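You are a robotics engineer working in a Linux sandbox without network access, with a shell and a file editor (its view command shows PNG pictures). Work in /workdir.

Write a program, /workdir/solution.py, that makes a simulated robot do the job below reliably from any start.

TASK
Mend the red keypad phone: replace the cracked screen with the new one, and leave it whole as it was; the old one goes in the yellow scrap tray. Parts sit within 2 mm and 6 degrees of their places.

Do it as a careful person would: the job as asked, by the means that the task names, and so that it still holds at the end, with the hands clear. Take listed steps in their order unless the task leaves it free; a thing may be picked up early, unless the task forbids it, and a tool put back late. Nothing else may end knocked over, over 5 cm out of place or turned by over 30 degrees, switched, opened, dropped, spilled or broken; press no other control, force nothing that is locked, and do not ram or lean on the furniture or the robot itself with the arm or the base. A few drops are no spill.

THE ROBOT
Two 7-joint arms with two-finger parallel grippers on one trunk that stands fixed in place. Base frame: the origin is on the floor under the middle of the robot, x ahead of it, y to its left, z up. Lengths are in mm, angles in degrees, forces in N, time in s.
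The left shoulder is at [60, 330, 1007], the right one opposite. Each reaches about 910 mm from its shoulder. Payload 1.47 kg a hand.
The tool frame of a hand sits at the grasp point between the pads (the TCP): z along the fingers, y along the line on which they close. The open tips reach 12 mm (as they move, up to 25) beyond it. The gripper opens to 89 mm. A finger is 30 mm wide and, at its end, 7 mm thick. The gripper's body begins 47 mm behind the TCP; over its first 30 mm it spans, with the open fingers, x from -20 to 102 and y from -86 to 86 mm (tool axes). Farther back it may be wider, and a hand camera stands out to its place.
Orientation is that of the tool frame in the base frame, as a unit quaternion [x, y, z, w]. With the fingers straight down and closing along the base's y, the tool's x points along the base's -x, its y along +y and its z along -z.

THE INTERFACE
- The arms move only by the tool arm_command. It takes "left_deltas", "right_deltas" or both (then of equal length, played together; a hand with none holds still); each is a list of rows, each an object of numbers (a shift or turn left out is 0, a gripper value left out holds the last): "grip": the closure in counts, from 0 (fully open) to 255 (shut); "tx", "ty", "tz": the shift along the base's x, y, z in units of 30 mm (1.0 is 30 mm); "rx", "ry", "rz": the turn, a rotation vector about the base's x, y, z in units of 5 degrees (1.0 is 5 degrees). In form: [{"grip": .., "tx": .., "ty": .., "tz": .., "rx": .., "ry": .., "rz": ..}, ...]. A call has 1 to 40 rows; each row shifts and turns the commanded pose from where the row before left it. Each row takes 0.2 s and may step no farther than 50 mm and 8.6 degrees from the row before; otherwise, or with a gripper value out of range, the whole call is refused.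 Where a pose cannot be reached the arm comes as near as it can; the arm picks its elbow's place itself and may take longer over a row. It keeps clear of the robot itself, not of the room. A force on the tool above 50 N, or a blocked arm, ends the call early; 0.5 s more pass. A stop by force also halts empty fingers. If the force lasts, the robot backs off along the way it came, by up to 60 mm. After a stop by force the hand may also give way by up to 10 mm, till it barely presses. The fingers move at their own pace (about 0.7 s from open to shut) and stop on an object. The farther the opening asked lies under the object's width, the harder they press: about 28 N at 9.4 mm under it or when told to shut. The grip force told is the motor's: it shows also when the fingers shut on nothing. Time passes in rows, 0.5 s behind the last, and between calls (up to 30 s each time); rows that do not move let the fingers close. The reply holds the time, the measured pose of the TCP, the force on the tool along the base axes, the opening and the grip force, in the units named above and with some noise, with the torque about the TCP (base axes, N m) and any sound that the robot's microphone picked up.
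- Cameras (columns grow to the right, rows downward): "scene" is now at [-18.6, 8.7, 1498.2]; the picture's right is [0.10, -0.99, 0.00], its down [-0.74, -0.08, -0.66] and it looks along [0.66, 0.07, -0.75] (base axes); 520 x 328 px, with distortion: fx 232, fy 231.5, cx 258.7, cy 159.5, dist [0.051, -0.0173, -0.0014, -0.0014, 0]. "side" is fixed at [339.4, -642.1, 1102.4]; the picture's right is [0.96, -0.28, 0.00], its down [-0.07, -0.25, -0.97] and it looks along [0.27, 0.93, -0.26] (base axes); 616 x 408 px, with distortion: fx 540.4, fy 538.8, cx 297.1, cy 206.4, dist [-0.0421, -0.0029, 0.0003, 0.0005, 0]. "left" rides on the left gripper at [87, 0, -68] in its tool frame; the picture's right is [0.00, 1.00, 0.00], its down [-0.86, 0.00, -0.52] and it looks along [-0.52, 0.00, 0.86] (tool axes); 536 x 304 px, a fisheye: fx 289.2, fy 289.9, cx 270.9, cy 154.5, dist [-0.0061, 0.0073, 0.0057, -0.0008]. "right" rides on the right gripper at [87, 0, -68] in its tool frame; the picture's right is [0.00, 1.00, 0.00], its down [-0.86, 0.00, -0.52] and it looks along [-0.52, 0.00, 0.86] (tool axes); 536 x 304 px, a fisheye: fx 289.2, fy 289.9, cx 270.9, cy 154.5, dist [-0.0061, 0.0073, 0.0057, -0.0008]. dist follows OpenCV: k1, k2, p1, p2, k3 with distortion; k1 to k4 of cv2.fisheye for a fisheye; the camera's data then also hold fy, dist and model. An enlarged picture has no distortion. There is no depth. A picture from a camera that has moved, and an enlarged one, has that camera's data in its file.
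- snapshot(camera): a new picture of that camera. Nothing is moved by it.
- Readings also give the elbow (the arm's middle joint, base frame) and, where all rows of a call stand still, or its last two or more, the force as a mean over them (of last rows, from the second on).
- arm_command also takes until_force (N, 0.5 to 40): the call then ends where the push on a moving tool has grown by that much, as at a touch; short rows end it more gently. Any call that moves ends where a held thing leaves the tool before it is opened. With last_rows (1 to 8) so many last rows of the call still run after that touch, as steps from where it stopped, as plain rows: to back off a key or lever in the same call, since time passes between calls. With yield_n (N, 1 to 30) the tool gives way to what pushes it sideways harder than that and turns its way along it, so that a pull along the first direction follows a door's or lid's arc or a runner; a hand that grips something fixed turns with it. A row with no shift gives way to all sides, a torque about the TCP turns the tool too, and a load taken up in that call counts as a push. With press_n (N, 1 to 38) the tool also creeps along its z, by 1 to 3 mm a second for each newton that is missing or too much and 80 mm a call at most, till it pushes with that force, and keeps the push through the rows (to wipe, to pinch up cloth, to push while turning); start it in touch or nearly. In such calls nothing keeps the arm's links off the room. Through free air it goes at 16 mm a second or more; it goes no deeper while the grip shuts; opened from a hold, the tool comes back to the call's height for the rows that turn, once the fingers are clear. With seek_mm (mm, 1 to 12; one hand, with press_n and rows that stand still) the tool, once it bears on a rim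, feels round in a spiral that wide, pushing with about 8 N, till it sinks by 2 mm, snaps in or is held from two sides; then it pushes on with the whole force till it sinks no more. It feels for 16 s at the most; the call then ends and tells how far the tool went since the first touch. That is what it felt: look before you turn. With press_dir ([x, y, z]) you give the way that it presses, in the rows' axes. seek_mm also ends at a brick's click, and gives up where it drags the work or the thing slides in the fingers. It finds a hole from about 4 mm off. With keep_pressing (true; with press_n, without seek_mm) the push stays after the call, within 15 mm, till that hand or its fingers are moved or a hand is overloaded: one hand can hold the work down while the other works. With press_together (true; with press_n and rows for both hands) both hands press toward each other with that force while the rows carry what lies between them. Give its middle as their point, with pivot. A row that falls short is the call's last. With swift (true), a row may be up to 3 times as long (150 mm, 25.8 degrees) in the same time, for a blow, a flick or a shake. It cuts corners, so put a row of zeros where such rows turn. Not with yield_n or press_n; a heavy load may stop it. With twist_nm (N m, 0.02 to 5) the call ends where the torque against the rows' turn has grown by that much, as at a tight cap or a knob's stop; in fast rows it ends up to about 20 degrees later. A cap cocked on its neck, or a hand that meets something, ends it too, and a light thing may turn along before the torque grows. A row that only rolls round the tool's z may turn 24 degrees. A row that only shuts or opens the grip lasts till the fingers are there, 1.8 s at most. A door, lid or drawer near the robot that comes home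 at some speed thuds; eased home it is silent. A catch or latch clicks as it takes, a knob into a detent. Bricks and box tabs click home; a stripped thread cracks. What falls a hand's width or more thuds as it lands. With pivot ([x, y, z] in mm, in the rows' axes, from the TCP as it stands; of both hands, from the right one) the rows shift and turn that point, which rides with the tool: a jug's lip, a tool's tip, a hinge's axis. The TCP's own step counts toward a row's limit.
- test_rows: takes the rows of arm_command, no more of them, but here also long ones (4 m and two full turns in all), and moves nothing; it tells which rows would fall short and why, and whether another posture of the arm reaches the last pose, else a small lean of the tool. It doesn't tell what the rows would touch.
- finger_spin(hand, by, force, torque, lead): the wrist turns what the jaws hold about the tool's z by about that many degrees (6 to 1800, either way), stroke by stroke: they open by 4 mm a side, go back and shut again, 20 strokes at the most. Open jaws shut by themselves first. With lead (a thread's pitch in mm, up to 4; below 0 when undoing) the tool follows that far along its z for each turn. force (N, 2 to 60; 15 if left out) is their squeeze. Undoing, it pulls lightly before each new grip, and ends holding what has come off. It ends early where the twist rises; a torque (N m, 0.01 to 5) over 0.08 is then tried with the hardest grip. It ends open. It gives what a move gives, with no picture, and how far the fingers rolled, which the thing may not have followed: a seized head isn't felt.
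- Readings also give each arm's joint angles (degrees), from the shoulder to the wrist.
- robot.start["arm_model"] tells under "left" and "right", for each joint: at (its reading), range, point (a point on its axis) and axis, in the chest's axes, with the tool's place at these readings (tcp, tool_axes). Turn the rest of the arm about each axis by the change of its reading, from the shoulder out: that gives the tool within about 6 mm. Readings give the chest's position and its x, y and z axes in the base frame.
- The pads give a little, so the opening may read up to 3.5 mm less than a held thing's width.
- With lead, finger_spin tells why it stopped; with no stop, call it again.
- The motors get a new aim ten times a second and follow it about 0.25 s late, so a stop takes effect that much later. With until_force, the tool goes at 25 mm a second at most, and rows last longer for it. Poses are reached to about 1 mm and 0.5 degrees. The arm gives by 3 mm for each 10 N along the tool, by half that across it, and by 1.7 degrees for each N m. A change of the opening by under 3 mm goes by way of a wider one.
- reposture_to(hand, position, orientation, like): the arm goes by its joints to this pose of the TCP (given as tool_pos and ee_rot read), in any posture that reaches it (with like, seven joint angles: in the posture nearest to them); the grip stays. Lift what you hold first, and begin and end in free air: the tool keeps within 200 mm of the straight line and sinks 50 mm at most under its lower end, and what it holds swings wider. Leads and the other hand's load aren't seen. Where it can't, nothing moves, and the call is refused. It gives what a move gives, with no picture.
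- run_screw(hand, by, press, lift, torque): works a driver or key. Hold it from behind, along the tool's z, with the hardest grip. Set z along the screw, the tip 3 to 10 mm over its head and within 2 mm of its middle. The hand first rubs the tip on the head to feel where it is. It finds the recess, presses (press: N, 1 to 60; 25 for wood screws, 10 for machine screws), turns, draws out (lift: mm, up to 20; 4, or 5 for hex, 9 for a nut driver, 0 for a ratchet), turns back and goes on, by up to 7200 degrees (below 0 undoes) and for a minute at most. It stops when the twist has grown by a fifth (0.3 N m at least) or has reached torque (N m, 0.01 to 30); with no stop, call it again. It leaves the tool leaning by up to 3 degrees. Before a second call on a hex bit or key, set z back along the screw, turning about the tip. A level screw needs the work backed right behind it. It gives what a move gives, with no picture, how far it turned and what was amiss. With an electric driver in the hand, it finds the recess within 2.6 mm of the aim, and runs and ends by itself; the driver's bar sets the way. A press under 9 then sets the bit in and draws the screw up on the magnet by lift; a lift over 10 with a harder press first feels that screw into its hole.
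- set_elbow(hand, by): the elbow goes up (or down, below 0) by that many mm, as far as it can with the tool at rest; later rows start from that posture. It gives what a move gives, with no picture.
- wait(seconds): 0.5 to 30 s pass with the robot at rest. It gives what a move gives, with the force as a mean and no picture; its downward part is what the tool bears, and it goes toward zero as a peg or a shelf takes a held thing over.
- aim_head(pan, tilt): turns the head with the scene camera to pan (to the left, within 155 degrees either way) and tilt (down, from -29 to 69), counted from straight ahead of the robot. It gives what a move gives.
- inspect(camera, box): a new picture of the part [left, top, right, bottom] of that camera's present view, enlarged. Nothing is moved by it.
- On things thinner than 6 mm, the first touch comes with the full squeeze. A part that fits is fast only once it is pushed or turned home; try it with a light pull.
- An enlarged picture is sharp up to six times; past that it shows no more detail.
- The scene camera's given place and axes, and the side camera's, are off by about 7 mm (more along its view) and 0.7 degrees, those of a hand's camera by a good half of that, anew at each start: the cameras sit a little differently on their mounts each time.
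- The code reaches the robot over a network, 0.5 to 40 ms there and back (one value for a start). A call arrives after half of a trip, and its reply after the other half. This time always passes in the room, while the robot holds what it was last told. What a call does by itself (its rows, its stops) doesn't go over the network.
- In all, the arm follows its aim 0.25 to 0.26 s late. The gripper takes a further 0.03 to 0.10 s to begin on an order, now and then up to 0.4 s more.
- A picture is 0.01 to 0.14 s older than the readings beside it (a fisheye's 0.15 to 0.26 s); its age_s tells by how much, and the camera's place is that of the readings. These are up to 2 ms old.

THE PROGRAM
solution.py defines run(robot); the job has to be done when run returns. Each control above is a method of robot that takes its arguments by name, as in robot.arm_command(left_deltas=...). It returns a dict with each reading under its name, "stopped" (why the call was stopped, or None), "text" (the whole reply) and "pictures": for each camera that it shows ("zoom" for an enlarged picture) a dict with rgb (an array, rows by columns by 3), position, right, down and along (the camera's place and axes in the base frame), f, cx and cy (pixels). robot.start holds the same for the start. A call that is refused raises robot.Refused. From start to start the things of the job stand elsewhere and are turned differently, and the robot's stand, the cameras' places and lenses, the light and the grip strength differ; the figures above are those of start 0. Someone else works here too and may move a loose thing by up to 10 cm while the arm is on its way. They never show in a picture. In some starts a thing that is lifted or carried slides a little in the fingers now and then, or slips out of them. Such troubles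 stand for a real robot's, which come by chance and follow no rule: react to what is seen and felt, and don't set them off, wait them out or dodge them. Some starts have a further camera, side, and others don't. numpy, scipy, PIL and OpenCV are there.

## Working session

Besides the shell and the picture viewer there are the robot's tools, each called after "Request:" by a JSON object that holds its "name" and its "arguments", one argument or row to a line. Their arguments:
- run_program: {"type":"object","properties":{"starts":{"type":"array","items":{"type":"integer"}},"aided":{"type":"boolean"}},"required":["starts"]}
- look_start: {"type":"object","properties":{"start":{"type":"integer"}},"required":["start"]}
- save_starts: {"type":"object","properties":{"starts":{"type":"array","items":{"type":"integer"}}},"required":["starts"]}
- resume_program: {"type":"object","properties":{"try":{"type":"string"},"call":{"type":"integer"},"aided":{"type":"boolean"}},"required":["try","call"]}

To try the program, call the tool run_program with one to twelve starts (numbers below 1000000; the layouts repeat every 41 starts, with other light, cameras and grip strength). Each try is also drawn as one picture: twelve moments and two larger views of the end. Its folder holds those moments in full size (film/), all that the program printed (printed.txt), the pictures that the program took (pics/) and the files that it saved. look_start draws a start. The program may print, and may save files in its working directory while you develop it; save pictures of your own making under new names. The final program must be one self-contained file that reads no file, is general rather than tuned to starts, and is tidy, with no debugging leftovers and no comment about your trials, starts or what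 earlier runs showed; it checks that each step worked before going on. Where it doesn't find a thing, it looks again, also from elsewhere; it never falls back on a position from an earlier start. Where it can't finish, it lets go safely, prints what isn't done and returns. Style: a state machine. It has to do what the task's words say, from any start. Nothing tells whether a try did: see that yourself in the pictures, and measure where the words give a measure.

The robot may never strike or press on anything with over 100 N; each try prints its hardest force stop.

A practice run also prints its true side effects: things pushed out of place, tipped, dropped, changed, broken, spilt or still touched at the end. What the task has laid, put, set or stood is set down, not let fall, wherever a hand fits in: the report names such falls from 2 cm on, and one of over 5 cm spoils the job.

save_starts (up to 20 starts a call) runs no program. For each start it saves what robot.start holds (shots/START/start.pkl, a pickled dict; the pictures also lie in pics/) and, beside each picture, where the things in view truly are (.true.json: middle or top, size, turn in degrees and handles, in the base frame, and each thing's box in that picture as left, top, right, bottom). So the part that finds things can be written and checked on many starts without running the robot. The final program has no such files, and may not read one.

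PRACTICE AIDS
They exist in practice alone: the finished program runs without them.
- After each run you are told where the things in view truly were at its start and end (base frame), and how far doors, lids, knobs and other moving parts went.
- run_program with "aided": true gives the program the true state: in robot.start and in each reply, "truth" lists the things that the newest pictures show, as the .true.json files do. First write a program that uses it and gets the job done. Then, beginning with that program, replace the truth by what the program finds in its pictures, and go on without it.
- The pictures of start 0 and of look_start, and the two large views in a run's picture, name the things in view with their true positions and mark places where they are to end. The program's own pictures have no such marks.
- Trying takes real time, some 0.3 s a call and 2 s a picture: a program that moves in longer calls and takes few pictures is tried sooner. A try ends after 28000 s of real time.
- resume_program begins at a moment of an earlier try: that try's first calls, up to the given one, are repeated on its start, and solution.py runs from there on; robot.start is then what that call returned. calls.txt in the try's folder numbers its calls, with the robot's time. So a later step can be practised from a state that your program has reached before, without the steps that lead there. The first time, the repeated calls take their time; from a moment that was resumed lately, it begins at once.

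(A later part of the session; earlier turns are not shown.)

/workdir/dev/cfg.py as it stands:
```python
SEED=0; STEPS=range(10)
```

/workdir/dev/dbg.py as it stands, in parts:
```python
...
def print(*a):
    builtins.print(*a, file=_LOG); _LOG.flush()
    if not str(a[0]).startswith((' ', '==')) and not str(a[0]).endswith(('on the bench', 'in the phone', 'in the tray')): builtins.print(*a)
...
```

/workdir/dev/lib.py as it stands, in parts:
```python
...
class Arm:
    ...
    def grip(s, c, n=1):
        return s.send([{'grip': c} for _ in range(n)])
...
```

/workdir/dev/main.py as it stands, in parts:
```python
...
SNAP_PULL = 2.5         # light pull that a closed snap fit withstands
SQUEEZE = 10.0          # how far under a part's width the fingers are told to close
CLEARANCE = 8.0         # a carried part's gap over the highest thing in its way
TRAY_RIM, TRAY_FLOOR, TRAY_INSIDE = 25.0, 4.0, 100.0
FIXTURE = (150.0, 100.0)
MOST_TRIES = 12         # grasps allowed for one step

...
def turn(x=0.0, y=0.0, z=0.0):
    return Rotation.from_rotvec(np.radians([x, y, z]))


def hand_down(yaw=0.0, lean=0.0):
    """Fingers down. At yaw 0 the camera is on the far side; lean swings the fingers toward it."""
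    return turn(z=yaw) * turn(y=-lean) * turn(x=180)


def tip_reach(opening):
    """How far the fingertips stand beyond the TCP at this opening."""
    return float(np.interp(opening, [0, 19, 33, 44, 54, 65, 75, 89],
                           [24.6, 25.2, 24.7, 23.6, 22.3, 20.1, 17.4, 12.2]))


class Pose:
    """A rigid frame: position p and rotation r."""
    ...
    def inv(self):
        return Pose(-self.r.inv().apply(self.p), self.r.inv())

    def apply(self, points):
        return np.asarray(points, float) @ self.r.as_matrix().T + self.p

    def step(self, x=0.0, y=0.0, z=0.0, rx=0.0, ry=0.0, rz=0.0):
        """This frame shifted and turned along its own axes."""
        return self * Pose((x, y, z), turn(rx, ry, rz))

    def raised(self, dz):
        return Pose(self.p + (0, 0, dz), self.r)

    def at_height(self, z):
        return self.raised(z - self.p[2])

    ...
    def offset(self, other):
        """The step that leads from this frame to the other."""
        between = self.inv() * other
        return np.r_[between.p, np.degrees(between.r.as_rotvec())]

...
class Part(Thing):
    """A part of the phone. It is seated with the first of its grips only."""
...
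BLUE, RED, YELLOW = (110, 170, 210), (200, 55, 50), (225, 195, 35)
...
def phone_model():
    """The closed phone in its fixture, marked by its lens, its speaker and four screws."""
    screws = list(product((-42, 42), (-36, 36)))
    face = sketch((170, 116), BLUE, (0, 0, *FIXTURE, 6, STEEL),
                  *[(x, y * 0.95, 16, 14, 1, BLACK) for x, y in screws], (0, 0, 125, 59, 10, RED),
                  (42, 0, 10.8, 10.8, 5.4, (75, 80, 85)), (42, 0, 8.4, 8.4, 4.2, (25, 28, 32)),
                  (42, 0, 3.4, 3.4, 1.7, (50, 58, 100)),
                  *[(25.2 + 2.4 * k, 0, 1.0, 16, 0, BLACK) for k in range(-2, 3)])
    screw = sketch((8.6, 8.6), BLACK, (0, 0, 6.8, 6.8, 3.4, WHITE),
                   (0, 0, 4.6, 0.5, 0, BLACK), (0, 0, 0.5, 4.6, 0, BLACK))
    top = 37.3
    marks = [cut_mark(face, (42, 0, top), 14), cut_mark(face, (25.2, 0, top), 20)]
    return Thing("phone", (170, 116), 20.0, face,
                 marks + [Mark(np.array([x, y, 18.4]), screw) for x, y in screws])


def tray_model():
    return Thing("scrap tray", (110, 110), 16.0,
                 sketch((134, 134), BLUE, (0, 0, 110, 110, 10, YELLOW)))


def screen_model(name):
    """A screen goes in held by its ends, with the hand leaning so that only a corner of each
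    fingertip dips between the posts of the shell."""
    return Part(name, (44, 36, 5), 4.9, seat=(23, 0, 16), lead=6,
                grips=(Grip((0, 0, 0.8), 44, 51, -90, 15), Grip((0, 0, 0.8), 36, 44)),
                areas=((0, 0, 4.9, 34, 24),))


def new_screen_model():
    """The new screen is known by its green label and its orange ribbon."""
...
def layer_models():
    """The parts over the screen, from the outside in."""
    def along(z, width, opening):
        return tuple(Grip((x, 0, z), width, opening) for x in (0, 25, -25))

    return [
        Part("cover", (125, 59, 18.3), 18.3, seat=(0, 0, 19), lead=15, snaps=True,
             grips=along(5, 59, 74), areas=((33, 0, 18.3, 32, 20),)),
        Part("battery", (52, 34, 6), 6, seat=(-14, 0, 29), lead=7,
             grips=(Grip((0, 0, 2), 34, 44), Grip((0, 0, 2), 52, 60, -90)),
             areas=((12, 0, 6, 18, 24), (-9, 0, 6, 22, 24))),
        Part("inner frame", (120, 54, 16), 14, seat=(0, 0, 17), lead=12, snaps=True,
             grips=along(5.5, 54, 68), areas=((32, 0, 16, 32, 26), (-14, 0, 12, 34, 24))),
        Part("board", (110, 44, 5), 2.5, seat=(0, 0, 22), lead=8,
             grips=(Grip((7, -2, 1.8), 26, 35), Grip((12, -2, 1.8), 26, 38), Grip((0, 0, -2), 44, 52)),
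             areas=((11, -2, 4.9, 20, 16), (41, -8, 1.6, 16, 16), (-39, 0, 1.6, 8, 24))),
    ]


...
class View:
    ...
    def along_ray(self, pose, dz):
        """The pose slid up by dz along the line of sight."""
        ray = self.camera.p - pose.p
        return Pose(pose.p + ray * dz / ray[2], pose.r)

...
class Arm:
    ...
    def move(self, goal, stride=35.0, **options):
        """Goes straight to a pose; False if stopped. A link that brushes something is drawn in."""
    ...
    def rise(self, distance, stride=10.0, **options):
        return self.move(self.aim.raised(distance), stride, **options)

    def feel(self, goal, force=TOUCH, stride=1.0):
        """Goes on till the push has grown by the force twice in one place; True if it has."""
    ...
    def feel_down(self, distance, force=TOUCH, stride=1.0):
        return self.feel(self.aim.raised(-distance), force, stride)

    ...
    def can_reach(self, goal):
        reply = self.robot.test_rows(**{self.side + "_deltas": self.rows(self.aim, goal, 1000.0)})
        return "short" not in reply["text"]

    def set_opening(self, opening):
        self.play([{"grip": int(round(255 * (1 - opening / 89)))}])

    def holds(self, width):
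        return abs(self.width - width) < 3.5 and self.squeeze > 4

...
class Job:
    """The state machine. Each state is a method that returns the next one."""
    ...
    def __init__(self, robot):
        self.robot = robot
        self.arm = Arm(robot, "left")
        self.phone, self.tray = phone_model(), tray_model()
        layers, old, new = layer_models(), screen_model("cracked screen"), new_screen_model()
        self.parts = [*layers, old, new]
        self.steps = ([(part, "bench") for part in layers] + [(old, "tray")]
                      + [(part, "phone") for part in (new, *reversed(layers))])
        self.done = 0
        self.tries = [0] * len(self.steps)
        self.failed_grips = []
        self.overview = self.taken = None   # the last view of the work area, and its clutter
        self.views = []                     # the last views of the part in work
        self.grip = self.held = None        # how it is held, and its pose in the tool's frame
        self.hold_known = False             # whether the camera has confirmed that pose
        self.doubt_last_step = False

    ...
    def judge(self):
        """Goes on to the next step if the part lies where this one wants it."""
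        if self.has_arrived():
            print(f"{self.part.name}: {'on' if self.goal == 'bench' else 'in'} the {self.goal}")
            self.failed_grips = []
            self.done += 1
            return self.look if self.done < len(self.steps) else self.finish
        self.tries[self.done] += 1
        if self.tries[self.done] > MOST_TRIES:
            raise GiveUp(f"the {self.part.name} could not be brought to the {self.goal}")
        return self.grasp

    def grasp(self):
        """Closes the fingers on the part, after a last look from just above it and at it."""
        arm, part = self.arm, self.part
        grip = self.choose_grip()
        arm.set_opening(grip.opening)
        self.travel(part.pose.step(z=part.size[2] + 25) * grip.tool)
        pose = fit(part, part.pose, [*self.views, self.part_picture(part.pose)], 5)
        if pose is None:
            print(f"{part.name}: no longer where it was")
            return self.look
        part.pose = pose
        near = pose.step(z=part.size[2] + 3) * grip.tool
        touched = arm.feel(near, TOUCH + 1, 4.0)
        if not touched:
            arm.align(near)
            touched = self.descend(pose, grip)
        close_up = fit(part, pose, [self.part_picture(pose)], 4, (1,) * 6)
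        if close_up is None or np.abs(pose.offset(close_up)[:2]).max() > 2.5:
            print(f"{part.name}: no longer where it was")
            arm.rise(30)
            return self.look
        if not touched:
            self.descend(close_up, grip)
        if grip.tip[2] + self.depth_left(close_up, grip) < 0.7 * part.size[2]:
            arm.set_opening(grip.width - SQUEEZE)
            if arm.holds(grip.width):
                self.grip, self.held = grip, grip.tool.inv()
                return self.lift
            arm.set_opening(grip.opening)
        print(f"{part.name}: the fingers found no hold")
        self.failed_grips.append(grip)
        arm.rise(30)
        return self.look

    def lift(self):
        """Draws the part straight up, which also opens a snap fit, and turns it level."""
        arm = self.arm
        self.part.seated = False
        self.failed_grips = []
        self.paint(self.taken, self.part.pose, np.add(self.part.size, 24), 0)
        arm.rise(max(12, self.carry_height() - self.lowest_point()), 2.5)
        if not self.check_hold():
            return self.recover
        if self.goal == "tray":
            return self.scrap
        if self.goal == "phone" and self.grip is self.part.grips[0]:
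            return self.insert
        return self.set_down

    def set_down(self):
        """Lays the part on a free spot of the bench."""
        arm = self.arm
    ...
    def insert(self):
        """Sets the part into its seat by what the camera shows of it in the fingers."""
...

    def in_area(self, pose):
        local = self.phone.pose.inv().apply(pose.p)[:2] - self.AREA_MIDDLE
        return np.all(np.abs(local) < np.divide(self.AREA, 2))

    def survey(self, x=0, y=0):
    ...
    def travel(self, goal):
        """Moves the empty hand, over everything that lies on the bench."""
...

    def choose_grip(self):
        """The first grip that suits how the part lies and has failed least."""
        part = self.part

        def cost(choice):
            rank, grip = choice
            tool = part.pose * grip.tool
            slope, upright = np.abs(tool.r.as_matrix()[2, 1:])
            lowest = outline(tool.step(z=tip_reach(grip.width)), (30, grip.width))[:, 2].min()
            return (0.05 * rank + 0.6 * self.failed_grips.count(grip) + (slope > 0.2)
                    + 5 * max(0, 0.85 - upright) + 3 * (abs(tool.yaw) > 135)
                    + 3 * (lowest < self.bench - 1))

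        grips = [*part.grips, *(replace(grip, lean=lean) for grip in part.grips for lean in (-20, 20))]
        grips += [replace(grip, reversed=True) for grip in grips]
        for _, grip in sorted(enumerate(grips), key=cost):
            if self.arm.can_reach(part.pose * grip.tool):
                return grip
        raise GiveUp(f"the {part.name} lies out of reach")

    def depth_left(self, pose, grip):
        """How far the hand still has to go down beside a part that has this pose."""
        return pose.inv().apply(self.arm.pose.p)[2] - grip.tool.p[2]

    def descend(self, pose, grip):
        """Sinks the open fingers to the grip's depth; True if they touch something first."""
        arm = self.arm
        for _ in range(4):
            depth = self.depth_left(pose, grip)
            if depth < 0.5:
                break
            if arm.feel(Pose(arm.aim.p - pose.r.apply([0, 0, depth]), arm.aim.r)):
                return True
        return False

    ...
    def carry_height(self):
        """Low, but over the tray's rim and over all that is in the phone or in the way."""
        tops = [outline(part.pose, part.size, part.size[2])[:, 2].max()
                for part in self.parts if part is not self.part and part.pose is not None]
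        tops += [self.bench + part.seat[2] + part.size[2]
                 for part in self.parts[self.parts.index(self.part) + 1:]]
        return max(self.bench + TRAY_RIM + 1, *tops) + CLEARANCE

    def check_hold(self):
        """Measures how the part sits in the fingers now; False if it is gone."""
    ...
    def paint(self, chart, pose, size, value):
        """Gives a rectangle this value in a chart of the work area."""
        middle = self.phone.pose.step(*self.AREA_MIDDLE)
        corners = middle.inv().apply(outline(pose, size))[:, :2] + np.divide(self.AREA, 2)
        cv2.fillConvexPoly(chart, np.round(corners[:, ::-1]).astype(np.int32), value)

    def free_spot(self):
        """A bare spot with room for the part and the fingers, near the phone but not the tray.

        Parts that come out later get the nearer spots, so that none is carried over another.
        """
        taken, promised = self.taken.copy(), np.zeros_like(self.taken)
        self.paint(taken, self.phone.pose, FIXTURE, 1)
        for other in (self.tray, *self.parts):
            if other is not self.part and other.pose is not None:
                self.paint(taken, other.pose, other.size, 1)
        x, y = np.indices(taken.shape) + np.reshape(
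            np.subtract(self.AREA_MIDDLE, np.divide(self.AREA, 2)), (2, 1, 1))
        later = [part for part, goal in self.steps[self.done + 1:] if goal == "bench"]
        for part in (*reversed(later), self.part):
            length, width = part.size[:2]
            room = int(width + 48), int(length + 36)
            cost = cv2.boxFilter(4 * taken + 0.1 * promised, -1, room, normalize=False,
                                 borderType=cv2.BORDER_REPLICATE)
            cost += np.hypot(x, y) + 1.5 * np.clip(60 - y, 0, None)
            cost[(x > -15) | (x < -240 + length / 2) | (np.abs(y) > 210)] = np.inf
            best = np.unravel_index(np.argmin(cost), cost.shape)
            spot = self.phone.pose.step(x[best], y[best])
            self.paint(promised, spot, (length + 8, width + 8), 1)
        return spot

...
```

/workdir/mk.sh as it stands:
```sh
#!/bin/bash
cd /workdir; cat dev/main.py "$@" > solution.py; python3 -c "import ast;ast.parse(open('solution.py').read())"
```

View /workdir/m.png

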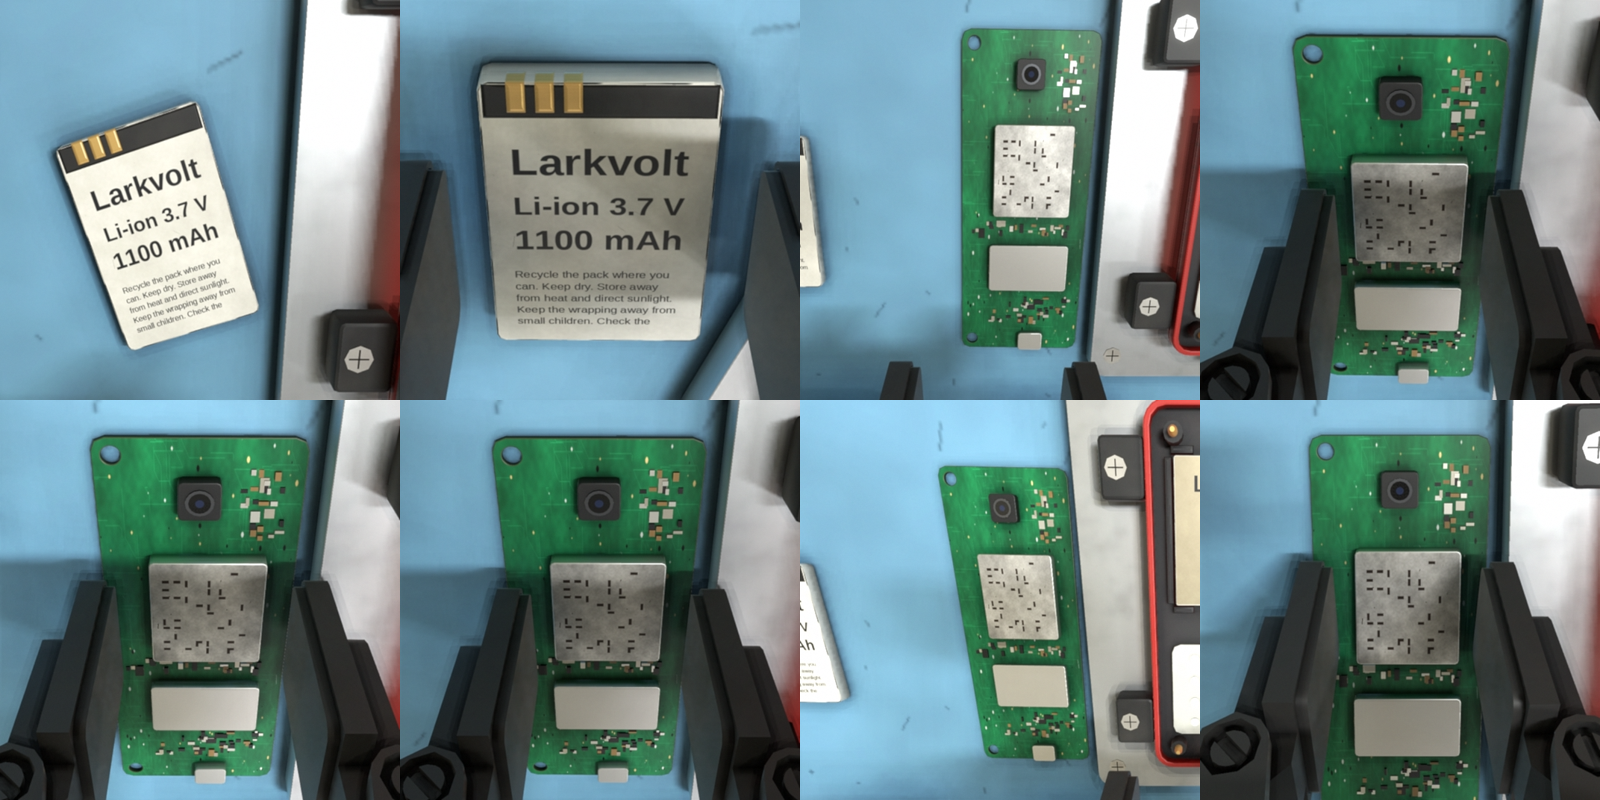

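```bash
cd /workdir && cp dev/main.py dev/main_v4.py && python3 - <<'E'
s=open('dev/main.py').read()
def rep(a,b,n=1):
    global s
    assert s.count(a)==n,(a,s.count(a))
    s=s.replace(a,b)
rep("""SQUEEZE = 10.0 ""","""DRAG_PUSH = 4.0         # force on a part that is dragged over the bench
SQUEEZE = 10.0 """)
rep("FIXTURE = (150.0, 100.0)\n","PHONE, FIXTURE = (125.0, 59.0), (150.0, 100.0)\n")
rep("MOST_TRIES = 12         # grasps allowed for one step","MOST_TRIES = 15         # grasps and drags allowed for one step")
rep("(0, 0, 125, 59, 10, RED)","(0, 0, *PHONE, 10, RED)")
rep('Part("cover", (125, 59, 18.3)','Part("cover", (*PHONE, 18.3)')
rep("""    def raised(self, dz):
        return Pose(self.p + (0, 0, dz), self.r)
""","""    def shifted(self, shift):
        return Pose(self.p + shift, self.r)

    def raised(self, dz):
        return self.shifted((0, 0, dz))
""")
rep("return Pose(pose.p + ray * dz / ray[2], pose.r)","return pose.shifted(ray * dz / ray[2])")
rep("if arm.feel(Pose(arm.aim.p - pose.r.apply([0, 0, depth]), arm.aim.r)):","if arm.feel(arm.aim.shifted(pose.r.apply([0, 0, -depth]))):")
rep("""        self.failed_grips = []
        self.overview""","""        self.failures = []                  # (grip, or None for a drag; where the part lay)
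        self.overview""")
rep("""            self.failed_grips = []
            self.done += 1""","""            self.failures = []
            self.done += 1""")
rep("""        return self.grasp

""","""        in_phone = np.all(np.abs(self.on_bench(self.part.pose)) < np.divide(PHONE, 2))
        return self.drag if len(self.failed_here()) % 3 == 2 and not in_phone else self.grasp

""")
rep("""        if close_up is None or np.abs(pose.offset(close_up)[:2]).max() > 2.5:
            print(f"{part.name}: no longer where it was")
            arm.rise(30)
            return self.look
        if not touched:
            self.descend(close_up, grip)
        if grip.tip[2] + self.depth_left(close_up, grip) < 0.7 * part.size[2]:
            arm.set_opening(grip.width - SQUEEZE)
            if arm.holds(grip.width):
                self.grip, self.held = grip, grip.tool.inv()
                return self.lift
            arm.set_opening(grip.opening)
        print(f"{part.name}: the fingers found no hold")
        self.failed_grips.append(grip)
        arm.rise(30)
        return self.look
""","""        if close_up is None or np.abs(pose.offset(close_up)[:2]).max() > 2.5:
            return self.miss(grip, "not seen between the fingers")
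        if not touched:
            self.descend(close_up, grip)
        if grip.tip[2] + self.depth_left(close_up, grip) > 0.7 * part.size[2]:
            return self.miss(grip, "no room for the fingers")
        arm.set_opening(grip.width - SQUEEZE)
        if not arm.holds(grip.width):
            arm.set_opening(grip.opening)
            return self.miss(grip, "the fingers found no hold")
        self.grip, self.held = grip, grip.tool.inv()
        return self.lift

    def drag(self):
        \"\"\"Draws a part that the fingers cannot get around into the open, with their shut tips.\"\"\"
        arm, part = self.arm, self.part
        tips = Pose(part.pose.apply([0, 0, part.size[2]]), hand_down((part.pose.yaw + 90) % 180 - 90))
        tool = tips.raised(tip_reach(0))
        ways = [shift for shift in self.ways_out() if arm.can_reach(tool.shifted(shift))]
        earlier = self.failed_here().count(None)
        self.failures.append((None, part.pose.p))
        if len(ways) <= earlier or not arm.can_reach(tool):
            return self.grasp
        print(f"{part.name}: dragging it into the open")
        arm.set_opening(0)
        self.travel(tool.raised(25))
        if arm.feel_down(28, stride=2.0):
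            arm.move(arm.aim.shifted(ways[earlier]), 3.0, press_n=DRAG_PUSH, yield_n=2 * DRAG_PUSH)
            arm.aim = arm.pose
            part.pose = part.pose.shifted(arm.pose.p - tool.p)
        arm.rise(30)
        arm.set_opening(part.grips[0].opening)
        return self.look
""")
rep("""            print(f"{part.name}: no longer where it was")
            return self.look
""","""            return self.miss(grip, "not seen where it was")
""")
rep("""        self.part.seated = False
        self.failed_grips = []
""","""        self.part.seated = False
        self.failures = []
""")
rep("""    def in_area(self, pose):
        local = self.phone.pose.inv().apply(pose.p)[:2] - self.AREA_MIDDLE
        return np.all(np.abs(local) < np.divide(self.AREA, 2))
""","""    def on_bench(self, pose):
        \"\"\"A pose's x and y in the phone's frame.\"\"\"
        return self.phone.pose.inv().apply(pose.p)[:2]

    def in_area(self, pose):
        return np.all(np.abs(self.on_bench(pose) - self.AREA_MIDDLE) < np.divide(self.AREA, 2))
""")
rep("""    def choose_grip(self):""","""    def miss(self, grip, reason):
        \"\"\"Notes a failed grasp and backs off; gives the next state.\"\"\"
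        print(f"{self.part.name}: {reason}")
        self.failures.append((grip, self.part.pose.p))
        self.arm.rise(30)
        return self.look

    def failed_here(self):
        return [way for way, place in self.failures if np.linalg.norm(place - self.part.pose.p) < 8]

    def choose_grip(self):""")
rep("0.6 * self.failed_grips.count(grip)","0.6 * self.failed_here().count(grip)")
rep("""    def free_spot(self):""","""    def obstacles(self):
        \"\"\"A chart of the work area with 1 on the fixture, the tray and the other parts.\"\"\"
        chart = np.zeros(self.AREA, np.float32)
        self.paint(chart, self.phone.pose, FIXTURE, 1)
        for other in (self.tray, *self.parts):
            if other is not self.part and other.pose is not None:
                self.paint(chart, other.pose, other.size, 1)
        return chart

    def ways_out(self):
        \"\"\"Shifts along the bench for the part, those that lead past the fewest things first.\"\"\"
        part, chart = self.part, self.obstacles()
        self.paint(chart, self.phone.pose, np.add(PHONE, 24), 2)

        def cost(shift):
            swept = np.zeros((3, *self.AREA), np.float32)
            for layer, share, room in zip(swept, (0.3, 0.6, 1), (0, 0, 24)):
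                self.paint(layer, part.pose.shifted(share * shift), np.add(part.size, room), 1)
            return np.sum(swept * chart) + np.linalg.norm(shift) + shift[0]

        shifts = [turn(z=yaw).apply((50, 0, 0)) for yaw in range(0, 360, 45)]
        return sorted((shift for shift in shifts
                       if self.on_bench(part.pose.shifted(shift))[0] > -200), key=cost)

    def free_spot(self):""")
rep("""        taken, promised = self.taken.copy(), np.zeros_like(self.taken)
        self.paint(taken, self.phone.pose, FIXTURE, 1)
        for other in (self.tray, *self.parts):
            if other is not self.part and other.pose is not None:
                self.paint(taken, other.pose, other.size, 1)
""","""        taken, promised = np.maximum(self.taken, self.obstacles()), np.zeros_like(self.taken)
""")
rep("return np.sum(swept * chart) + np.linalg.norm(shift) + shift[0]","return np.sum(swept * chart) + shift[0]")
open('dev/main.py','w').write(s)
E
grep -n "failed_grips" dev/main.py
cat > dev/inj2.py <<'E'

# ======== practice harness: lets parts fall on purpose, again and again, beside the fixture
_carry = Job.carry
_INJ = dict(count={}, rng=None)
def _inj(self, place):
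    arm = self.arm
    if _INJ['rng'] is None: _INJ['rng'] = np.random.default_rng(int(abs(self.robot.start['left_tool_pos'][0] * 977 + self.robot.start['right_tool_pos'][1] * 131)) + SEED)
    rng = _INJ['rng']
    n = _INJ['count'].get(self.done, 0)
    if n >= DROPS.get(self.done, 0): return _carry(self, place)
    _INJ['count'][self.done] = n + 1
    side = -1 if self.done in (4, 5) else 1
    u, v = rng.uniform(-45, 20), side * rng.uniform(50, 78)
    spot = self.phone.pose.step(u, v, rz=rng.uniform(-15, 15)).at_height(self.carry_height())
    if not _carry(self, spot): return False
    arm.set_opening(self.grip.width + 8)
    print('  INJECT', self.part.name, 'at', u, v)
    return self.check_hold()
Job.carry = _inj
_judge = Job.judge
def _j(self):
    r = _judge(self)
    if self.done > max(DROPS): print('practice over'); return None
    return r
Job.judge = _j
MOST_TRIES = 30
E
echo "SEED=0; DROPS={1:2,3:2,4:4}" > dev/cfg.py; ./mk.sh dev/dbg.py dev/cfg.py dev/inj2.py; python3 - <<'E'
import sys; sys.path.insert(0,'/workdir/dev')
from main import *
j=Job.__new__(Job); j.phone=phone_model(); j.tray=tray_model(); j.parts=[*layer_models(),screen_model('c'),new_screen_model()]
j.phone.pose=Pose((650,160,740)); j.tray.pose=Pose((614,28,740)); j.steps=[(p,'bench') for p in j.parts]
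for k,p in ((4,Pose((641,104,746),turn(x=21))),(4,Pose((683,98,746),turn(14,2,-18))),(3,Pose((639,238,740))),(1,Pose((635,242,740),turn(z=18)))):
    for q in j.parts: q.pose=None
    j.done=k; j.part.pose=p
    print(k,np.round(j.ways_out()[:3]).tolist())
E
```

```text
4 [[35.0, -35.0, 0.0], [-50.0, 0.0, 0.0], [-35.0, -35.0, 0.0]]
4 [[35.0, -35.0, 0.0], [50.0, 0.0, 0.0], [-0.0, -50.0, 0.0]]
3 [[-35.0, 35.0, 0.0], [0.0, 50.0, 0.0], [35.0, 35.0, 0.0]]
1 [[-50.0, 0.0, 0.0], [-35.0, 35.0, 0.0], [0.0, 50.0, 0.0]]
```

```bash
cd /workdir && python3 - <<'E'
s=open('dev/main.py').read()
def rep(a,b,n=1):
    global s
    assert s.count(a)==n,(a,s.count(a))
    s=s.replace(a,b)
rep("""        part, chart = self.part, self.obstacles()
        self.paint(chart, self.phone.pose, np.add(PHONE, 24), 2)
""","""        part, chart = self.part, self.obstacles()
        self.paint(chart, self.phone.pose, FIXTURE, 0.3)
        self.paint(chart, self.phone.pose, np.add(PHONE, 20), 1)
""")
rep("""            swept = np.zeros((3, *self.AREA), np.float32)
            for layer, share, room in zip(swept, (0.3, 0.6, 1), (0, 0, 24)):
                self.paint(layer, part.pose.shifted(share * shift), np.add(part.size, room), 1)
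            return np.sum(swept * chart) + shift[0]
""","""            swept = np.zeros_like(chart)
            self.paint(swept, part.pose.shifted(shift), np.add(part.size, 40), 0.1)
            for share in (0.25, 0.5, 0.75, 1):
                self.paint(swept, part.pose.shifted(share * shift), part.size, 1)
            return np.sum(swept * chart) + 0.1 * shift[0]
""")
open('dev/main.py','w').write(s)
E
./mk.sh dev/dbg.py dev/cfg.py dev/inj2.py; python3 - <<'E'
import sys; sys.path.insert(0,'/workdir/dev')
from main import *
j=Job.__new__(Job); j.phone=phone_model(); j.tray=tray_model(); j.parts=[*layer_models(),screen_model('c'),new_screen_model()]
j.phone.pose=Pose((650,160,740)); j.tray.pose=Pose((614,28,740)); j.steps=[(p,'bench') for p in j.parts]
for k,p in ((4,Pose((641,104,746),turn(x=21))),(4,Pose((683,98,746),turn(14,2,-18))),(3,Pose((639,238,740))),(1,Pose((635,242,740),turn(z=18)))):
    for q in j.parts: q.pose=None
    j.done=k; j.part.pose=p
    print(k,np.round(j.ways_out()[:3]).tolist())
E
```

```text
4 [[-50.0, 0.0, 0.0], [50.0, 0.0, 0.0], [35.0, -35.0, 0.0]]
4 [[35.0, -35.0, 0.0], [50.0, 0.0, 0.0], [-0.0, -50.0, 0.0]]
3 [[-35.0, 35.0, 0.0], [0.0, 50.0, 0.0], [35.0, 35.0, 0.0]]
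1 [[-35.0, 35.0, 0.0], [0.0, 50.0, 0.0], [-50.0, 0.0, 0.0]]
```

Request:
{"name": "run_program", "arguments": {
  "starts": [14,17],
  "aided": true
}}

```text
start 14: the program ran to its end; ended at 892 s after 944 calls; force stops 0; side effects: none; picture: runs/027_start14/film.png
truly, at the start (base frame, mm): new screen middle [494.0, 115.0, 742.0], turned -72.0 degrees; red front shell middle [650.0, 160.0, 760.0], turned -90.0 degrees; red battery cover middle [650.0, 160.0, 768.0], turned -90.0 degrees; yellow scrap tray top [614.0, 28.0, 744.0], turned -1.0 degrees; kitchen scale tare button middle [464.0, -305.0, 797.0], slid to -0.0 (shut 0.0, open 2.0); kitchen scale middle [550.0, -250.0, 787.0], turned -90.0 degrees; yellow scrap tray middle [614.0, 28.0, 752.0], turned -1.0 degrees
truly, at the end (base frame, mm): new screen middle [494.0, 115.0, 742.0], turned -72.0 degrees; green keypad board middle [636.0, 258.0, 743.0], turned -90.0 degrees; small white battery middle [635.0, 328.0, 743.0], turned -90.0 degrees; red front shell middle [650.0, 160.0, 760.0], turned -90.0 degrees; black inner frame middle [496.0, 220.0, 748.0], turned -90.0 degrees; red battery cover middle [495.0, 306.0, 749.0], turned -90.0 degrees; cracked screen middle [616.0, 5.0, 746.0], turned -90.0 degrees; yellow scrap tray top [617.0, 7.0, 744.0], turned -2.0 degrees; kitchen scale tare button middle [464.0, -305.0, 797.0], slid to -0.0 (shut 0.0, open 2.0); kitchen scale middle [550.0, -250.0, 787.0], turned -90.0 degrees; top left small parts cabinet drawer middle [754.0, -230.0, 1026.0], slid to 0.0 (shut 0.0, open 125.0); yellow scrap tray middle [617.0, 7.0, 752.0], turned -2.0 degrees; second left small parts cabinet drawer middle [754.0, -230.0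, 953.0], slid to 0.0 (shut 0.0, open 125.0); third left small parts cabinet drawer middle [754.0, -230.0, 880.0], slid to 0.0 (shut 0.0, open 125.0)
truly, parts that move: kitchen scale tare button slides from 0 (shut) to 2 (open) mm: -0 at the start, -0 to -0 on the way, -0 at the end; top left drawer slides from 0 (shut) to 280 (open) mm: 0 at the start, 0 to 0 on the way, 0 at the end; lower left drawer slides from 0 (shut) to 280 (open) mm: 0 at the start, 0 to 0 on the way, 0 at the end; top left small parts cabinet drawer slides from 0 (shut) to 125 (open) mm: 0 at the start, 0 to 0 on the way, 0 at the end; second left small parts cabinet drawer slides from 0 (shut) to 125 (open) mm: 0 at the start, 0 to 0 on the way, 0 at the end; third left small parts cabinet drawer slides from 0 (shut) to 125 (open) mm: 0 at the start, 0 to 0 on the way, 0 at the end
phone found at [649.9 160.  740.3]
battery: slipped out of the fingers
battery: no room for the fingers
battery: slipped out of the fingers
battery: no room for the fingers
board: slipped out of the fingers
board: slipped out of the fingers
cracked screen: slipped out of the fingers
cracked screen: no room for the fingers
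cracked screen: no room for the fingers
cracked screen: dragging it into the open
cracked screen: dragging it into the open
cracked screen: no room for the fingers
cracked screen: dragging it into the open
cracked screen: slipped out of the fingers
cracked screen: not seen where it was
cracked screen: no room for the fingers
cracked screen: dragging it into the open
cracked screen: no room for the fingers
cracked screen: no room for the fingers
cracked screen: dragging it into the open
cracked screen: not seen where it was
cracked screen: slipped out of the fingers
cracked screen: slipped out of the fingers
practice over
END 892.1 171 real 1210 cpu 85

start 17: the program ran to its end; ended at 619 s after 580 calls; force stops 0; side effects: none; picture: runs/027_start17/film.png
truly, at the start (base frame, mm): new screen middle [620.0, -57.0, 742.0], turned -95.0 degrees; red front shell middle [700.0, 160.0, 760.0], turned -90.0 degrees; red battery cover middle [700.0, 160.0, 768.0], turned -90.0 degrees; yellow scrap tray top [720.0, -5.0, 744.0], turned -90.0 degrees; kitchen scale tare button middle [514.0, -305.0, 797.0], slid to -0.0 (shut 0.0, open 2.0); kitchen scale middle [600.0, -250.0, 787.0], turned -90.0 degrees; yellow scrap tray middle [720.0, -5.0, 752.0], turned -90.0 degrees; third left small parts cabinet drawer middle [805.0, -230.0, 880.0], slid to 0.0 (shut 0.0, open 125.0); top left drawer middle [575.0, -316.0, 649.0], slid to 0.0 (shut 0.0, open 280.0); bottom left small parts cabinet drawer middle [805.0, -230.0, 807.0], slid to 0.0 (shut 0.0, open 125.0)
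truly, at the end (base frame, mm): new screen middle [620.0, -57.0, 742.0], turned -95.0 degrees; green keypad board middle [685.0, 256.0, 743.0], turned -90.0 degrees; small white battery middle [685.0, 327.0, 743.0], turned -90.0 degrees; red front shell middle [700.0, 160.0, 760.0], turned -90.0 degrees; black inner frame middle [545.0, 220.0, 748.0], turned -90.0 degrees; red battery cover middle [545.0, 304.0, 749.0], turned -90.0 degrees; cracked screen middle [721.0, -10.0, 746.0], turned -90.0 degrees; yellow scrap tray top [720.0, -5.0, 744.0], turned -90.0 degrees; kitchen scale tare button middle [514.0, -305.0, 797.0], slid to -0.0 (shut 0.0, open 2.0); kitchen scale middle [600.0, -250.0, 787.0], turned -90.0 degrees; yellow scrap tray middle [720.0, -5.0, 752.0], turned -90.0 degrees; top left small parts cabinet drawer middle [805.0, -230.0, 1026.0], slid to 0.0 (shut 0.0, open 125.0); phone leaflet middle [951.0, 163.0, 873.0], turned -75.0 degrees
truly, parts that move: kitchen scale tare button slides from 0 (shut) to 2 (open) mm: -0 at the start, -0 to -0 on the way, -0 at the end; third left small parts cabinet drawer slides from 0 (shut) to 125 (open) mm: 0 at the start, 0 to 0 on the way, 0 at the end; top left drawer slides from 0 (shut) to 280 (open) mm: 0 at the start, 0 to 0 on the way, 0 at the end; bottom left small parts cabinet drawer slides from 0 (shut) to 125 (open) mm: 0 at the start, 0 to 0 on the way, 0 at the end; lower left drawer slides from 0 (shut) to 280 (open) mm: 0 at the start, 0 to 0 on the way, 0 at the end; top left small parts cabinet drawer slides from 0 (shut) to 125 (open) mm: 0 at the start, 0 to 0 on the way, 0 at the end
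phone found at [700.3 159.9 739.5]
battery: slipped out of the fingers
battery: no room for the fingers
battery: slipped out of the fingers
battery: no room for the fingers
board: slipped out of the fingers
board: slipped out of the fingers
cracked screen: slipped out of the fingers
cracked screen: slipped out of the fingers
cracked screen: slipped out of the fingers
cracked screen: slipped out of the fingers
practice over
END 619.3 117 real 829 cpu 58
```

```bash
cd /workdir && n=$(grep -n "INJECT cracked" runs/027_start14/log.txt | head -1 | cut -d: -f1); sed -n "$n,\$p" runs/027_start14/log.txt | grep -v -E "fit locate|posture|fit discover|scan disc|^== (look|judge)|    pose|aligned" | cut -c1-230 | head -130
```

```text
  INJECT cracked screen at -26.32945616504079 -71.40501980264426
== recover t=403 elbow_y<=230 [31.0, 37.9, -14.6, 94.1, 31.9, 50.5, -99.5]
cracked screen: slipped out of the fingers
    truth cracked screen [625.0, 91.0, 756.0] -91.0 59
    scan find_tray scrap tray 0.69 [613.59  23.43 740.3 ] r[ 0.    0.   -0.08]
== grasp t=422 elbow_y<=299 [39.3, 5.0, -22.4, 89.4, -0.9, 76.1, 17.3]
    fit grasp 3 [85, 86, 88] [624.91  88.77 755.45] r[-59.     0.46  -0.84] d [ 0.04 -0.04  0.14 -0.03 -0.05  0.02]
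      ! t=431.5 [625.9 136.  787.2] F [0.5, -0.1, 0.5] w 50.8 ['touch']
      ! t=432.5 [625.6 136.1 787.3] F [0.6, -0.6, -0.2] w 50.8 ['touch']
    fit grasp 1 [89] [625.08  89.25 755.01] r[-58.92   0.51  -0.91] d [ 0.16  0.62  0.19  0.08  0.07 -0.03]
cracked screen: no room for the fingers
    truth cracked screen [625.0, 91.0, 756.0] -91.0 59
    scan find_tray scrap tray 0.69 [613.32  23.66 740.3 ] r[ 0.    0.   -0.08]
== grasp t=447 elbow_y<=294 [38.4, 5.1, -21.2, 89.2, -1.1, 76.3, 17.6]
    fit grasp 3 [90, 91, 93] [624.89  88.97 755.8 ] r[-59.11   0.39  -0.8 ] d [ 0.15 -0.29  0.36 -0.17 -0.07  0.02]
      ! t=455.1 [626.3 135.1 786.6] F [0.6, -0.8, 0.3] w 50.4 ['touch']
      ! t=456.2 [626.3 133.  784.3] F [-0.5, 0.0, 0.7] w 51.2 ['touch']
      ! t=457.2 [626.2 133.  784.5] F [-0.2, 0.1, 0.9] w 51.2 ['touch']
    fit grasp 1 [94] [624.99  89.14 755.03] r[-58.94   0.5   -0.9 ] d [ 0.09  0.75 -0.24  0.17  0.14 -0.03]
cracked screen: no room for the fingers
    truth cracked screen [625.0, 91.0, 756.0] -91.0 59
    scan find_tray scrap tray 0.69 [613.3   23.46 740.3 ] r[ 0.    0.   -0.08]
== drag t=471 elbow_y<=300 [36.2, 5.1, -18.8, 89.0, -1.3, 76.8, 17.8]
cracked screen: dragging it into the open
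    opening 0 -> w 0.1 gf 22.6 [ 574.5  169.3 1117.9]
    feel 28.0 F2.5 went 27.2 False
    truth cracked screen [626.0, 90.0, 749.0] -91.0 22
    scan find_tray scrap tray 0.69 [613.02  14.82 740.3 ] r[ 0.    0.   -0.08]
== drag t=494 elbow_y<=299 [33.6, 4.8, -16.0, 89.6, -1.8, 76.4, 18.2]
cracked screen: dragging it into the open
    opening 0 -> w 0.1 gf 23.2 [ 574.4  170.6 1116.4]
    feel 28.0 F2.5 went 29.4 False
    truth cracked screen [626.0, 89.0, 742.0] -91.0 0
    scan find_tray scrap tray 0.68 [613.36  14.21 740.3 ] r[ 0.    0.   -0.08]
== grasp t=515 elbow_y<=297 [37.8, 5.4, -20.1, 88.7, -1.5, 76.8, 18.4]
    fit grasp 3 [101, 102, 104] [625.37  89.62 740.51] r[-0.21  0.07 -0.93] d [ 0.16 -0.    0.2  -0.72 -0.   -0.05]
      ! t=523.9 [625.2  88.9 783.6] F [0.3, -0.7, 0.1] w 51.1 ['touch']
      ! t=524.8 [625.2  88.9 783.5] F [0.5, 0.1, 0.6] w 51.1 ['touch']
    fit grasp 1 [105] [625.44  89.95 740.2 ] r[-0.21  0.25 -0.83] d [ 0.07  0.33 -0.3  -0.    0.18  0.11]
cracked screen: no room for the fingers
    truth cracked screen [626.0, 89.0, 742.0] -91.0 0
    scan find_tray scrap tray 0.68 [614.01  12.84 740.3 ] r[ 0.    0.   -0.08]
== drag t=538 elbow_y<=292 [52.0, 6.0, -36.2, 89.1, 0.9, 76.2, 15.9]
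cracked screen: dragging it into the open
    opening 0 -> w 0.0 gf 22.8 [ 577.4  171.4 1117.9]
      ! t=547.3 [626.7  90.8 769.3] F [0.1, 0.1, 0.5] w 0.0 ['touch']
      ! t=548.4 [625.3  90.5 769.3] F [-0.8, 0.3, 0.7] w 0.0 ['touch']
    feel 28.0 F2.5 went 25.7 True
    truth cracked screen [668.0, 89.0, 742.0] -90.0 0
    scan find_tray scrap tray 0.67 [614.09  12.56 740.3 ] r[ 0.    0.   -0.08]
== grasp t=564 elbow_y<=289 [54.3, 6.0, -38.3, 89.4, 0.5, 76.4, 16.1]
    fit grasp 3 [109, 110, 112] [668.08  89.46 740.39] r[ 0.13 -0.2  -0.45] d [ 0.11  0.02  0.24 -0.51  0.06 -0.08]
      ! t=575.1 [668.5  90.6 783.5] F [-0.2, 0.4, 0.1] w 51.3 ['touch']
    fit grasp 1 [113] [668.32  89.62 740.1 ] r[ 0.09  0.04 -0.39] d [ 0.24  0.16 -0.29 -0.04  0.24  0.07]
    opening 34 -> w 43.9 gf 24.2 [668.3  90.  767.7]
== lift t=585 elbow_y<=289 [28.6, 48.0, -14.5, 83.0, 32.8, 49.8, -92.8]
    fit check_hold 1 [114] [667.75  89.72 772.54] r[ 0.31 -0.05 -0.59] d [ 0.1  -1.29 -0.07 -0.18  0.07 -0.14]
    hold [-1.15  0.13 -0.38  0.1  -0.18 -0.12] w 43.9 gf 24.1 seat 
== scrap t=589 elbow_y<=224 [28.9, 44.6, -15.1, 83.2, 31.2, 52.7, -91.2]
    fit check_hold 1 [115] [614.9   88.3  773.79] r[ 0.25  0.1  -5.57] d [-0.   -0.08  0.14  0.23  0.01 -0.02]
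    hold [-1.36  0.13 -0.29  0.11  0.05 -0.13] w 43.9 gf 24.6 seat 
  INJECT cracked screen at -33.29298982856685 -74.02239457046296
== recover t=592 elbow_y<=233 [30.8, 35.9, -13.6, 97.3, 30.7, 47.9, -96.4]
cracked screen: slipped out of the fingers
    truth cracked screen [609.0, 88.0, 747.0] -100.0 14
    scan find_tray scrap tray 0.67 [613.69   9.32 740.3 ] r[ 0.    0.   -0.08]
== grasp t=605 elbow_y<=300 [36.1, 5.1, -18.7, 89.0, -1.3, 76.7, 17.8]
    fit grasp 3 [116, 117, 119] None 
cracked screen: not seen where it was
    truth cracked screen [609.0, 88.0, 747.0] -100.0 14
    scan find_tray scrap tray 0.67 [613.77   9.59 740.3 ] r[ 0.    0.   -0.08]
== grasp t=625 elbow_y<=298 [42.8, 5.2, -25.7, 89.4, -0.8, 76.4, 17.5]
    fit grasp 3 [120, 121, 123] [609.11  89.19 744.66] r[14.1  -0.91 -9.72] d [ 0.06 -0.14 -0.18 -0.79  0.01 -0.14]
      ! t=634.2 [609.   80.1 786.8] F [0.0, 0.1, 0.3] w 50.4 ['touch']
      ! t=635.2 [609.1  80.4 786.9] F [-0.6, -0.1, 1.8] w 50.4 ['touch']
    fit grasp 1 [124] [609.62  90.   743.93] r[13.28  0.18 -9.76] d [ 0.37  0.68 -0.92 -0.91  1.   -0.16]
cracked screen: no room for the fingers
    truth cracked screen [609.0, 89.0, 747.0] -99.0 12
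    scan find_tray scrap tray 0.67 [614.45   9.9  740.3 ] r[ 0.    0.   -0.08]
== drag t=648 elbow_y<=291 [58.6, 6.2, -43.6, 89.0, 2.3, 77.0, 14.8]
cracked screen: dragging it into the open
    opening 0 -> w 0.0 gf 21.1 [ 574.   172.7 1119.6]
      ! t=658.2 [608.1  88.7 774.5] F [-0.3, 0.0, 0.6] w 0.0 ['touch']
      ! t=659.1 [608.   89.1 774.6] F [-0.1, -0.3, 0.0] w 0.0 ['touch']
    feel 28.0 F2.5 went 24.0 True
    truth cracked screen [596.0, 86.0, 742.0] -95.0 0
    scan find_tray scrap tray 0.67 [614.07   5.98 740.3 ] r[ 0.    0.   -0.08]
== grasp t=680 elbow_y<=296 [43.3, 5.5, -26.5, 88.6, -0.5, 77.0, 17.2]
    fit grasp 3 [129, 130, 132] [596.31  86.11 740.34] r[-0.14  0.   -4.88] d [ 0.04  0.08  0.25 -0.16  0.14 -0.11]
      ! t=689.0 [596.5  84.7 783. ] F [-0.4, 0.3, 1.3] w 51.0 ['touch']
      ! t=690.0 [596.6  84.4 782.9] F [-0.1, 1.3, 0.8] w 51.0 ['touch']
    fit grasp 1 [133] [596.42  86.18 740.21] r[-0.05 -0.05 -4.87] d [ 0.11  0.09 -0.13  0.09 -0.05  0.01]
cracked screen: no room for the fingers
    truth cracked screen [596.0, 86.0, 742.0] -95.0 0
    scan find_tray scrap tray 0.67 [614.76   5.07 740.3 ] r[ 0.    0.   -0.08]
== grasp t=703 elbow_y<=287 [63.1, 7.3, -48.9, 88.7, 3.7, 77.2, 14.3]
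    fit grasp 3 [134, 135, 137] [596.06  85.99 740.  ] r[ 0.01  0.13 -4.78] d [-0.01 -0.04  0.02 -0.38  0.15 -0.  ]
      ! t=712.1 [596.4  84.9 788.8] F [-0.8, -0.6, 0.3] w 44.1 ['touch']
      ! t=713.1 [596.6  85.4 788.4] F [-0.7, 0.1, 0.6] w 43.7 ['touch']
    fit grasp 1 [138] [596.12  85.93 740.06] r[-0.    0.16 -4.77] d [ 0.06 -0.06  0.06 -0.01  0.03  0.02]
cracked screen: no room for the fingers
    truth cracked screen [596.0, 86.0, 742.0] -95.0 0
    scan find_tray scrap tray 0.67 [615.92   5.21 740.3 ] r[ 0.    0.   -0.08]
== drag t=724 elbow_y<=294 [43.3, 5.3, -26.1, 89.3, -0.9, 76.6, 17.4]
cracked screen: dragging it into the open
    opening 0 -> w 0.0 gf 19.8 [ 574.5  168.8 1116.3]
      ! t=734.0 [594.8  84.8 769.2] F [-0.1, 0.4, 0.5] w 0.0 ['touch']
    feel 28.0 F2.5 went 25.4 False
    truth cracked screen [596.0, 86.0, 742.0] -95.0 0
    scan find_tray scrap tray 0.66 [615.82   4.48 740.3 ] r[ 0.    0.   -0.08]
== grasp t=746 elbow_y<=296 [45.6, 5.5, -28.7, 88.9, -0.2, 76.6, 17.3]
    fit grasp 3 [142, 143, 145] None 
cracked screen: not seen where it was
    truth cracked screen [596.0, 86.0, 742.0] -95.0 0
    scan find_tray scrap tray 0.66 [615.92   4.97 740.3 ] r[ 0.    0.   -0.08]
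== grasp t=764 elbow_y<=294 [52.3, 5.6, -36.3, 89.4, 0.9, 76.2, 16.3]
    fit grasp 3 [146, 147, 149] [596.09  86.54 740.4 ] r[-0.12 -0.07 -4.79] d [ 0.09 -0.07 -0.13 -0.24 -0.03 -0.02]
    fit grasp 1 [150] [596.18  86.91 739.92] r[-0.08  0.07 -4.75] d [ 0.05  0.38 -0.48  0.04  0.14  0.04]
    opening 34 -> w 44.2 gf 25.6 [597.   88.3 767.9]
== lift t=782 elbow_y<=294 [33.9, 37.5, -17.2, 102.1, 44.2, 45.2, -107.2]
    fit check_hold 1 [151] [596.1   86.73 774.53] r[ 0.37  0.09 -4.77] d [ 0.1   0.18  0.34  0.31 -0.01  0.07]
    hold [-0.1   0.1   0.34 -0.03  0.31  0.06] w 44.2 gf 25.7 seat 
== scrap t=786 elbow_y<=225 [36.3, 33.9, -20.4, 102.4, 42.6, 48.7, -105.0]
    fit check_hold 1 [152] [661.28  99.61 776.03] r[ 0.17  0.1  11.57] d [-0.02  0.    0.09 -0.05 -0.04  0.02]
    hold [-0.1   0.05  0.44 -0.08  0.26  0.07] w 44.2 gf 25.5 seat 
  INJECT cracked screen at 10.998395444621273 -58.8407926726854
== recover t=790 elbow_y<=219 [33.6, 41.0, -21.8, 91.9, 44.8, 48.1, -91.0]
cracked screen: slipped out of the fingers
    truth cracked screen [664.0, 92.0, 747.0] -83.0 13
    scan find_tray scrap tray 0.67 [616.02   4.95 740.3 ] r[ 0.    0.   -0.08]
```

```bash
cd /workdir && python3 - <<'E'
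s=open('dev/main.py').read()
def rep(a,b,n=1):
    global s
    assert s.count(a)==n,(a,s.count(a))
    s=s.replace(a,b)
rep("""        tips = Pose(part.pose.apply([0, 0, part.size[2]]), hand_down((part.pose.yaw + 90) % 180 - 90))
        tool = tips.raised(tip_reach(0))
""","""        top, yaw = part.pose.apply([0, 0, part.size[2]]), (part.pose.yaw + 90) % 180 - 90
        tool = Pose(top, hand_down(yaw)).raised(tip_reach(0))
""")
rep("if arm.feel_down(28, stride=2.0):","if arm.feel_down(25 + top[2] - self.bench, stride=2.0):")
open('dev/main.py','w').write(s)
E
awk 'length>100{print FILENAME": "FNR": "length": "$0}' dev/main.py; python3 -m pyflakes dev/main.py 2>&1 | head; python3 - <<'E'
import re
s=open('/workdir/dev/main.py').read()
for n in set(re.findall(r'def (\w+)',s))|set(re.findall(r'^([A-Z_]+) =',s,re.M))|set(re.findall(r'self\.(\w+) =',s)):
    if len(re.findall(r'\b%s\b'%n,s))<2: print('unused',n)
E
```

```text
dev/main.py: 209: 102:                        (-17, 0, 11, 18, 0, (215, 130, 55)), (-13.3, 0, 2.3, 13.4, 0, (240, 215, 135)))
dev/main.py: 230: 103:              grips=(Grip((7, -2, 1.8), 26, 35), Grip((12, -2, 1.8), 26, 38), Grip((0, 0, -2), 44, 52)),
dev/main.py: 331: 101:                               scan(view, thing, [pose], search, 2.0)[0][1], near)) for view in views]
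dev/main.py: 496: 102:             if np.all(np.abs(shift) < (0.35, 0.35, 1.0)) and np.linalg.norm(twist) < np.radians(0.35):
dev/main.py: 640: 101:             score, pose = scan(View(picture, camera_pose(picture)), self.phone, guesses, 400, 0.4)[0]
dev/main.py: 701: 105:                         np.all(np.abs(pose.offset(other)[[0, 1, 5]]) < (25, 25, 45)) for other in tried):
dev/main.py: 1009: 103:         grips = [*part.grips, *(replace(grip, lean=lean) for grip in part.grips for lean in (-20, 20))]
python3.13: No module named pyflakes
unused __mul__
```

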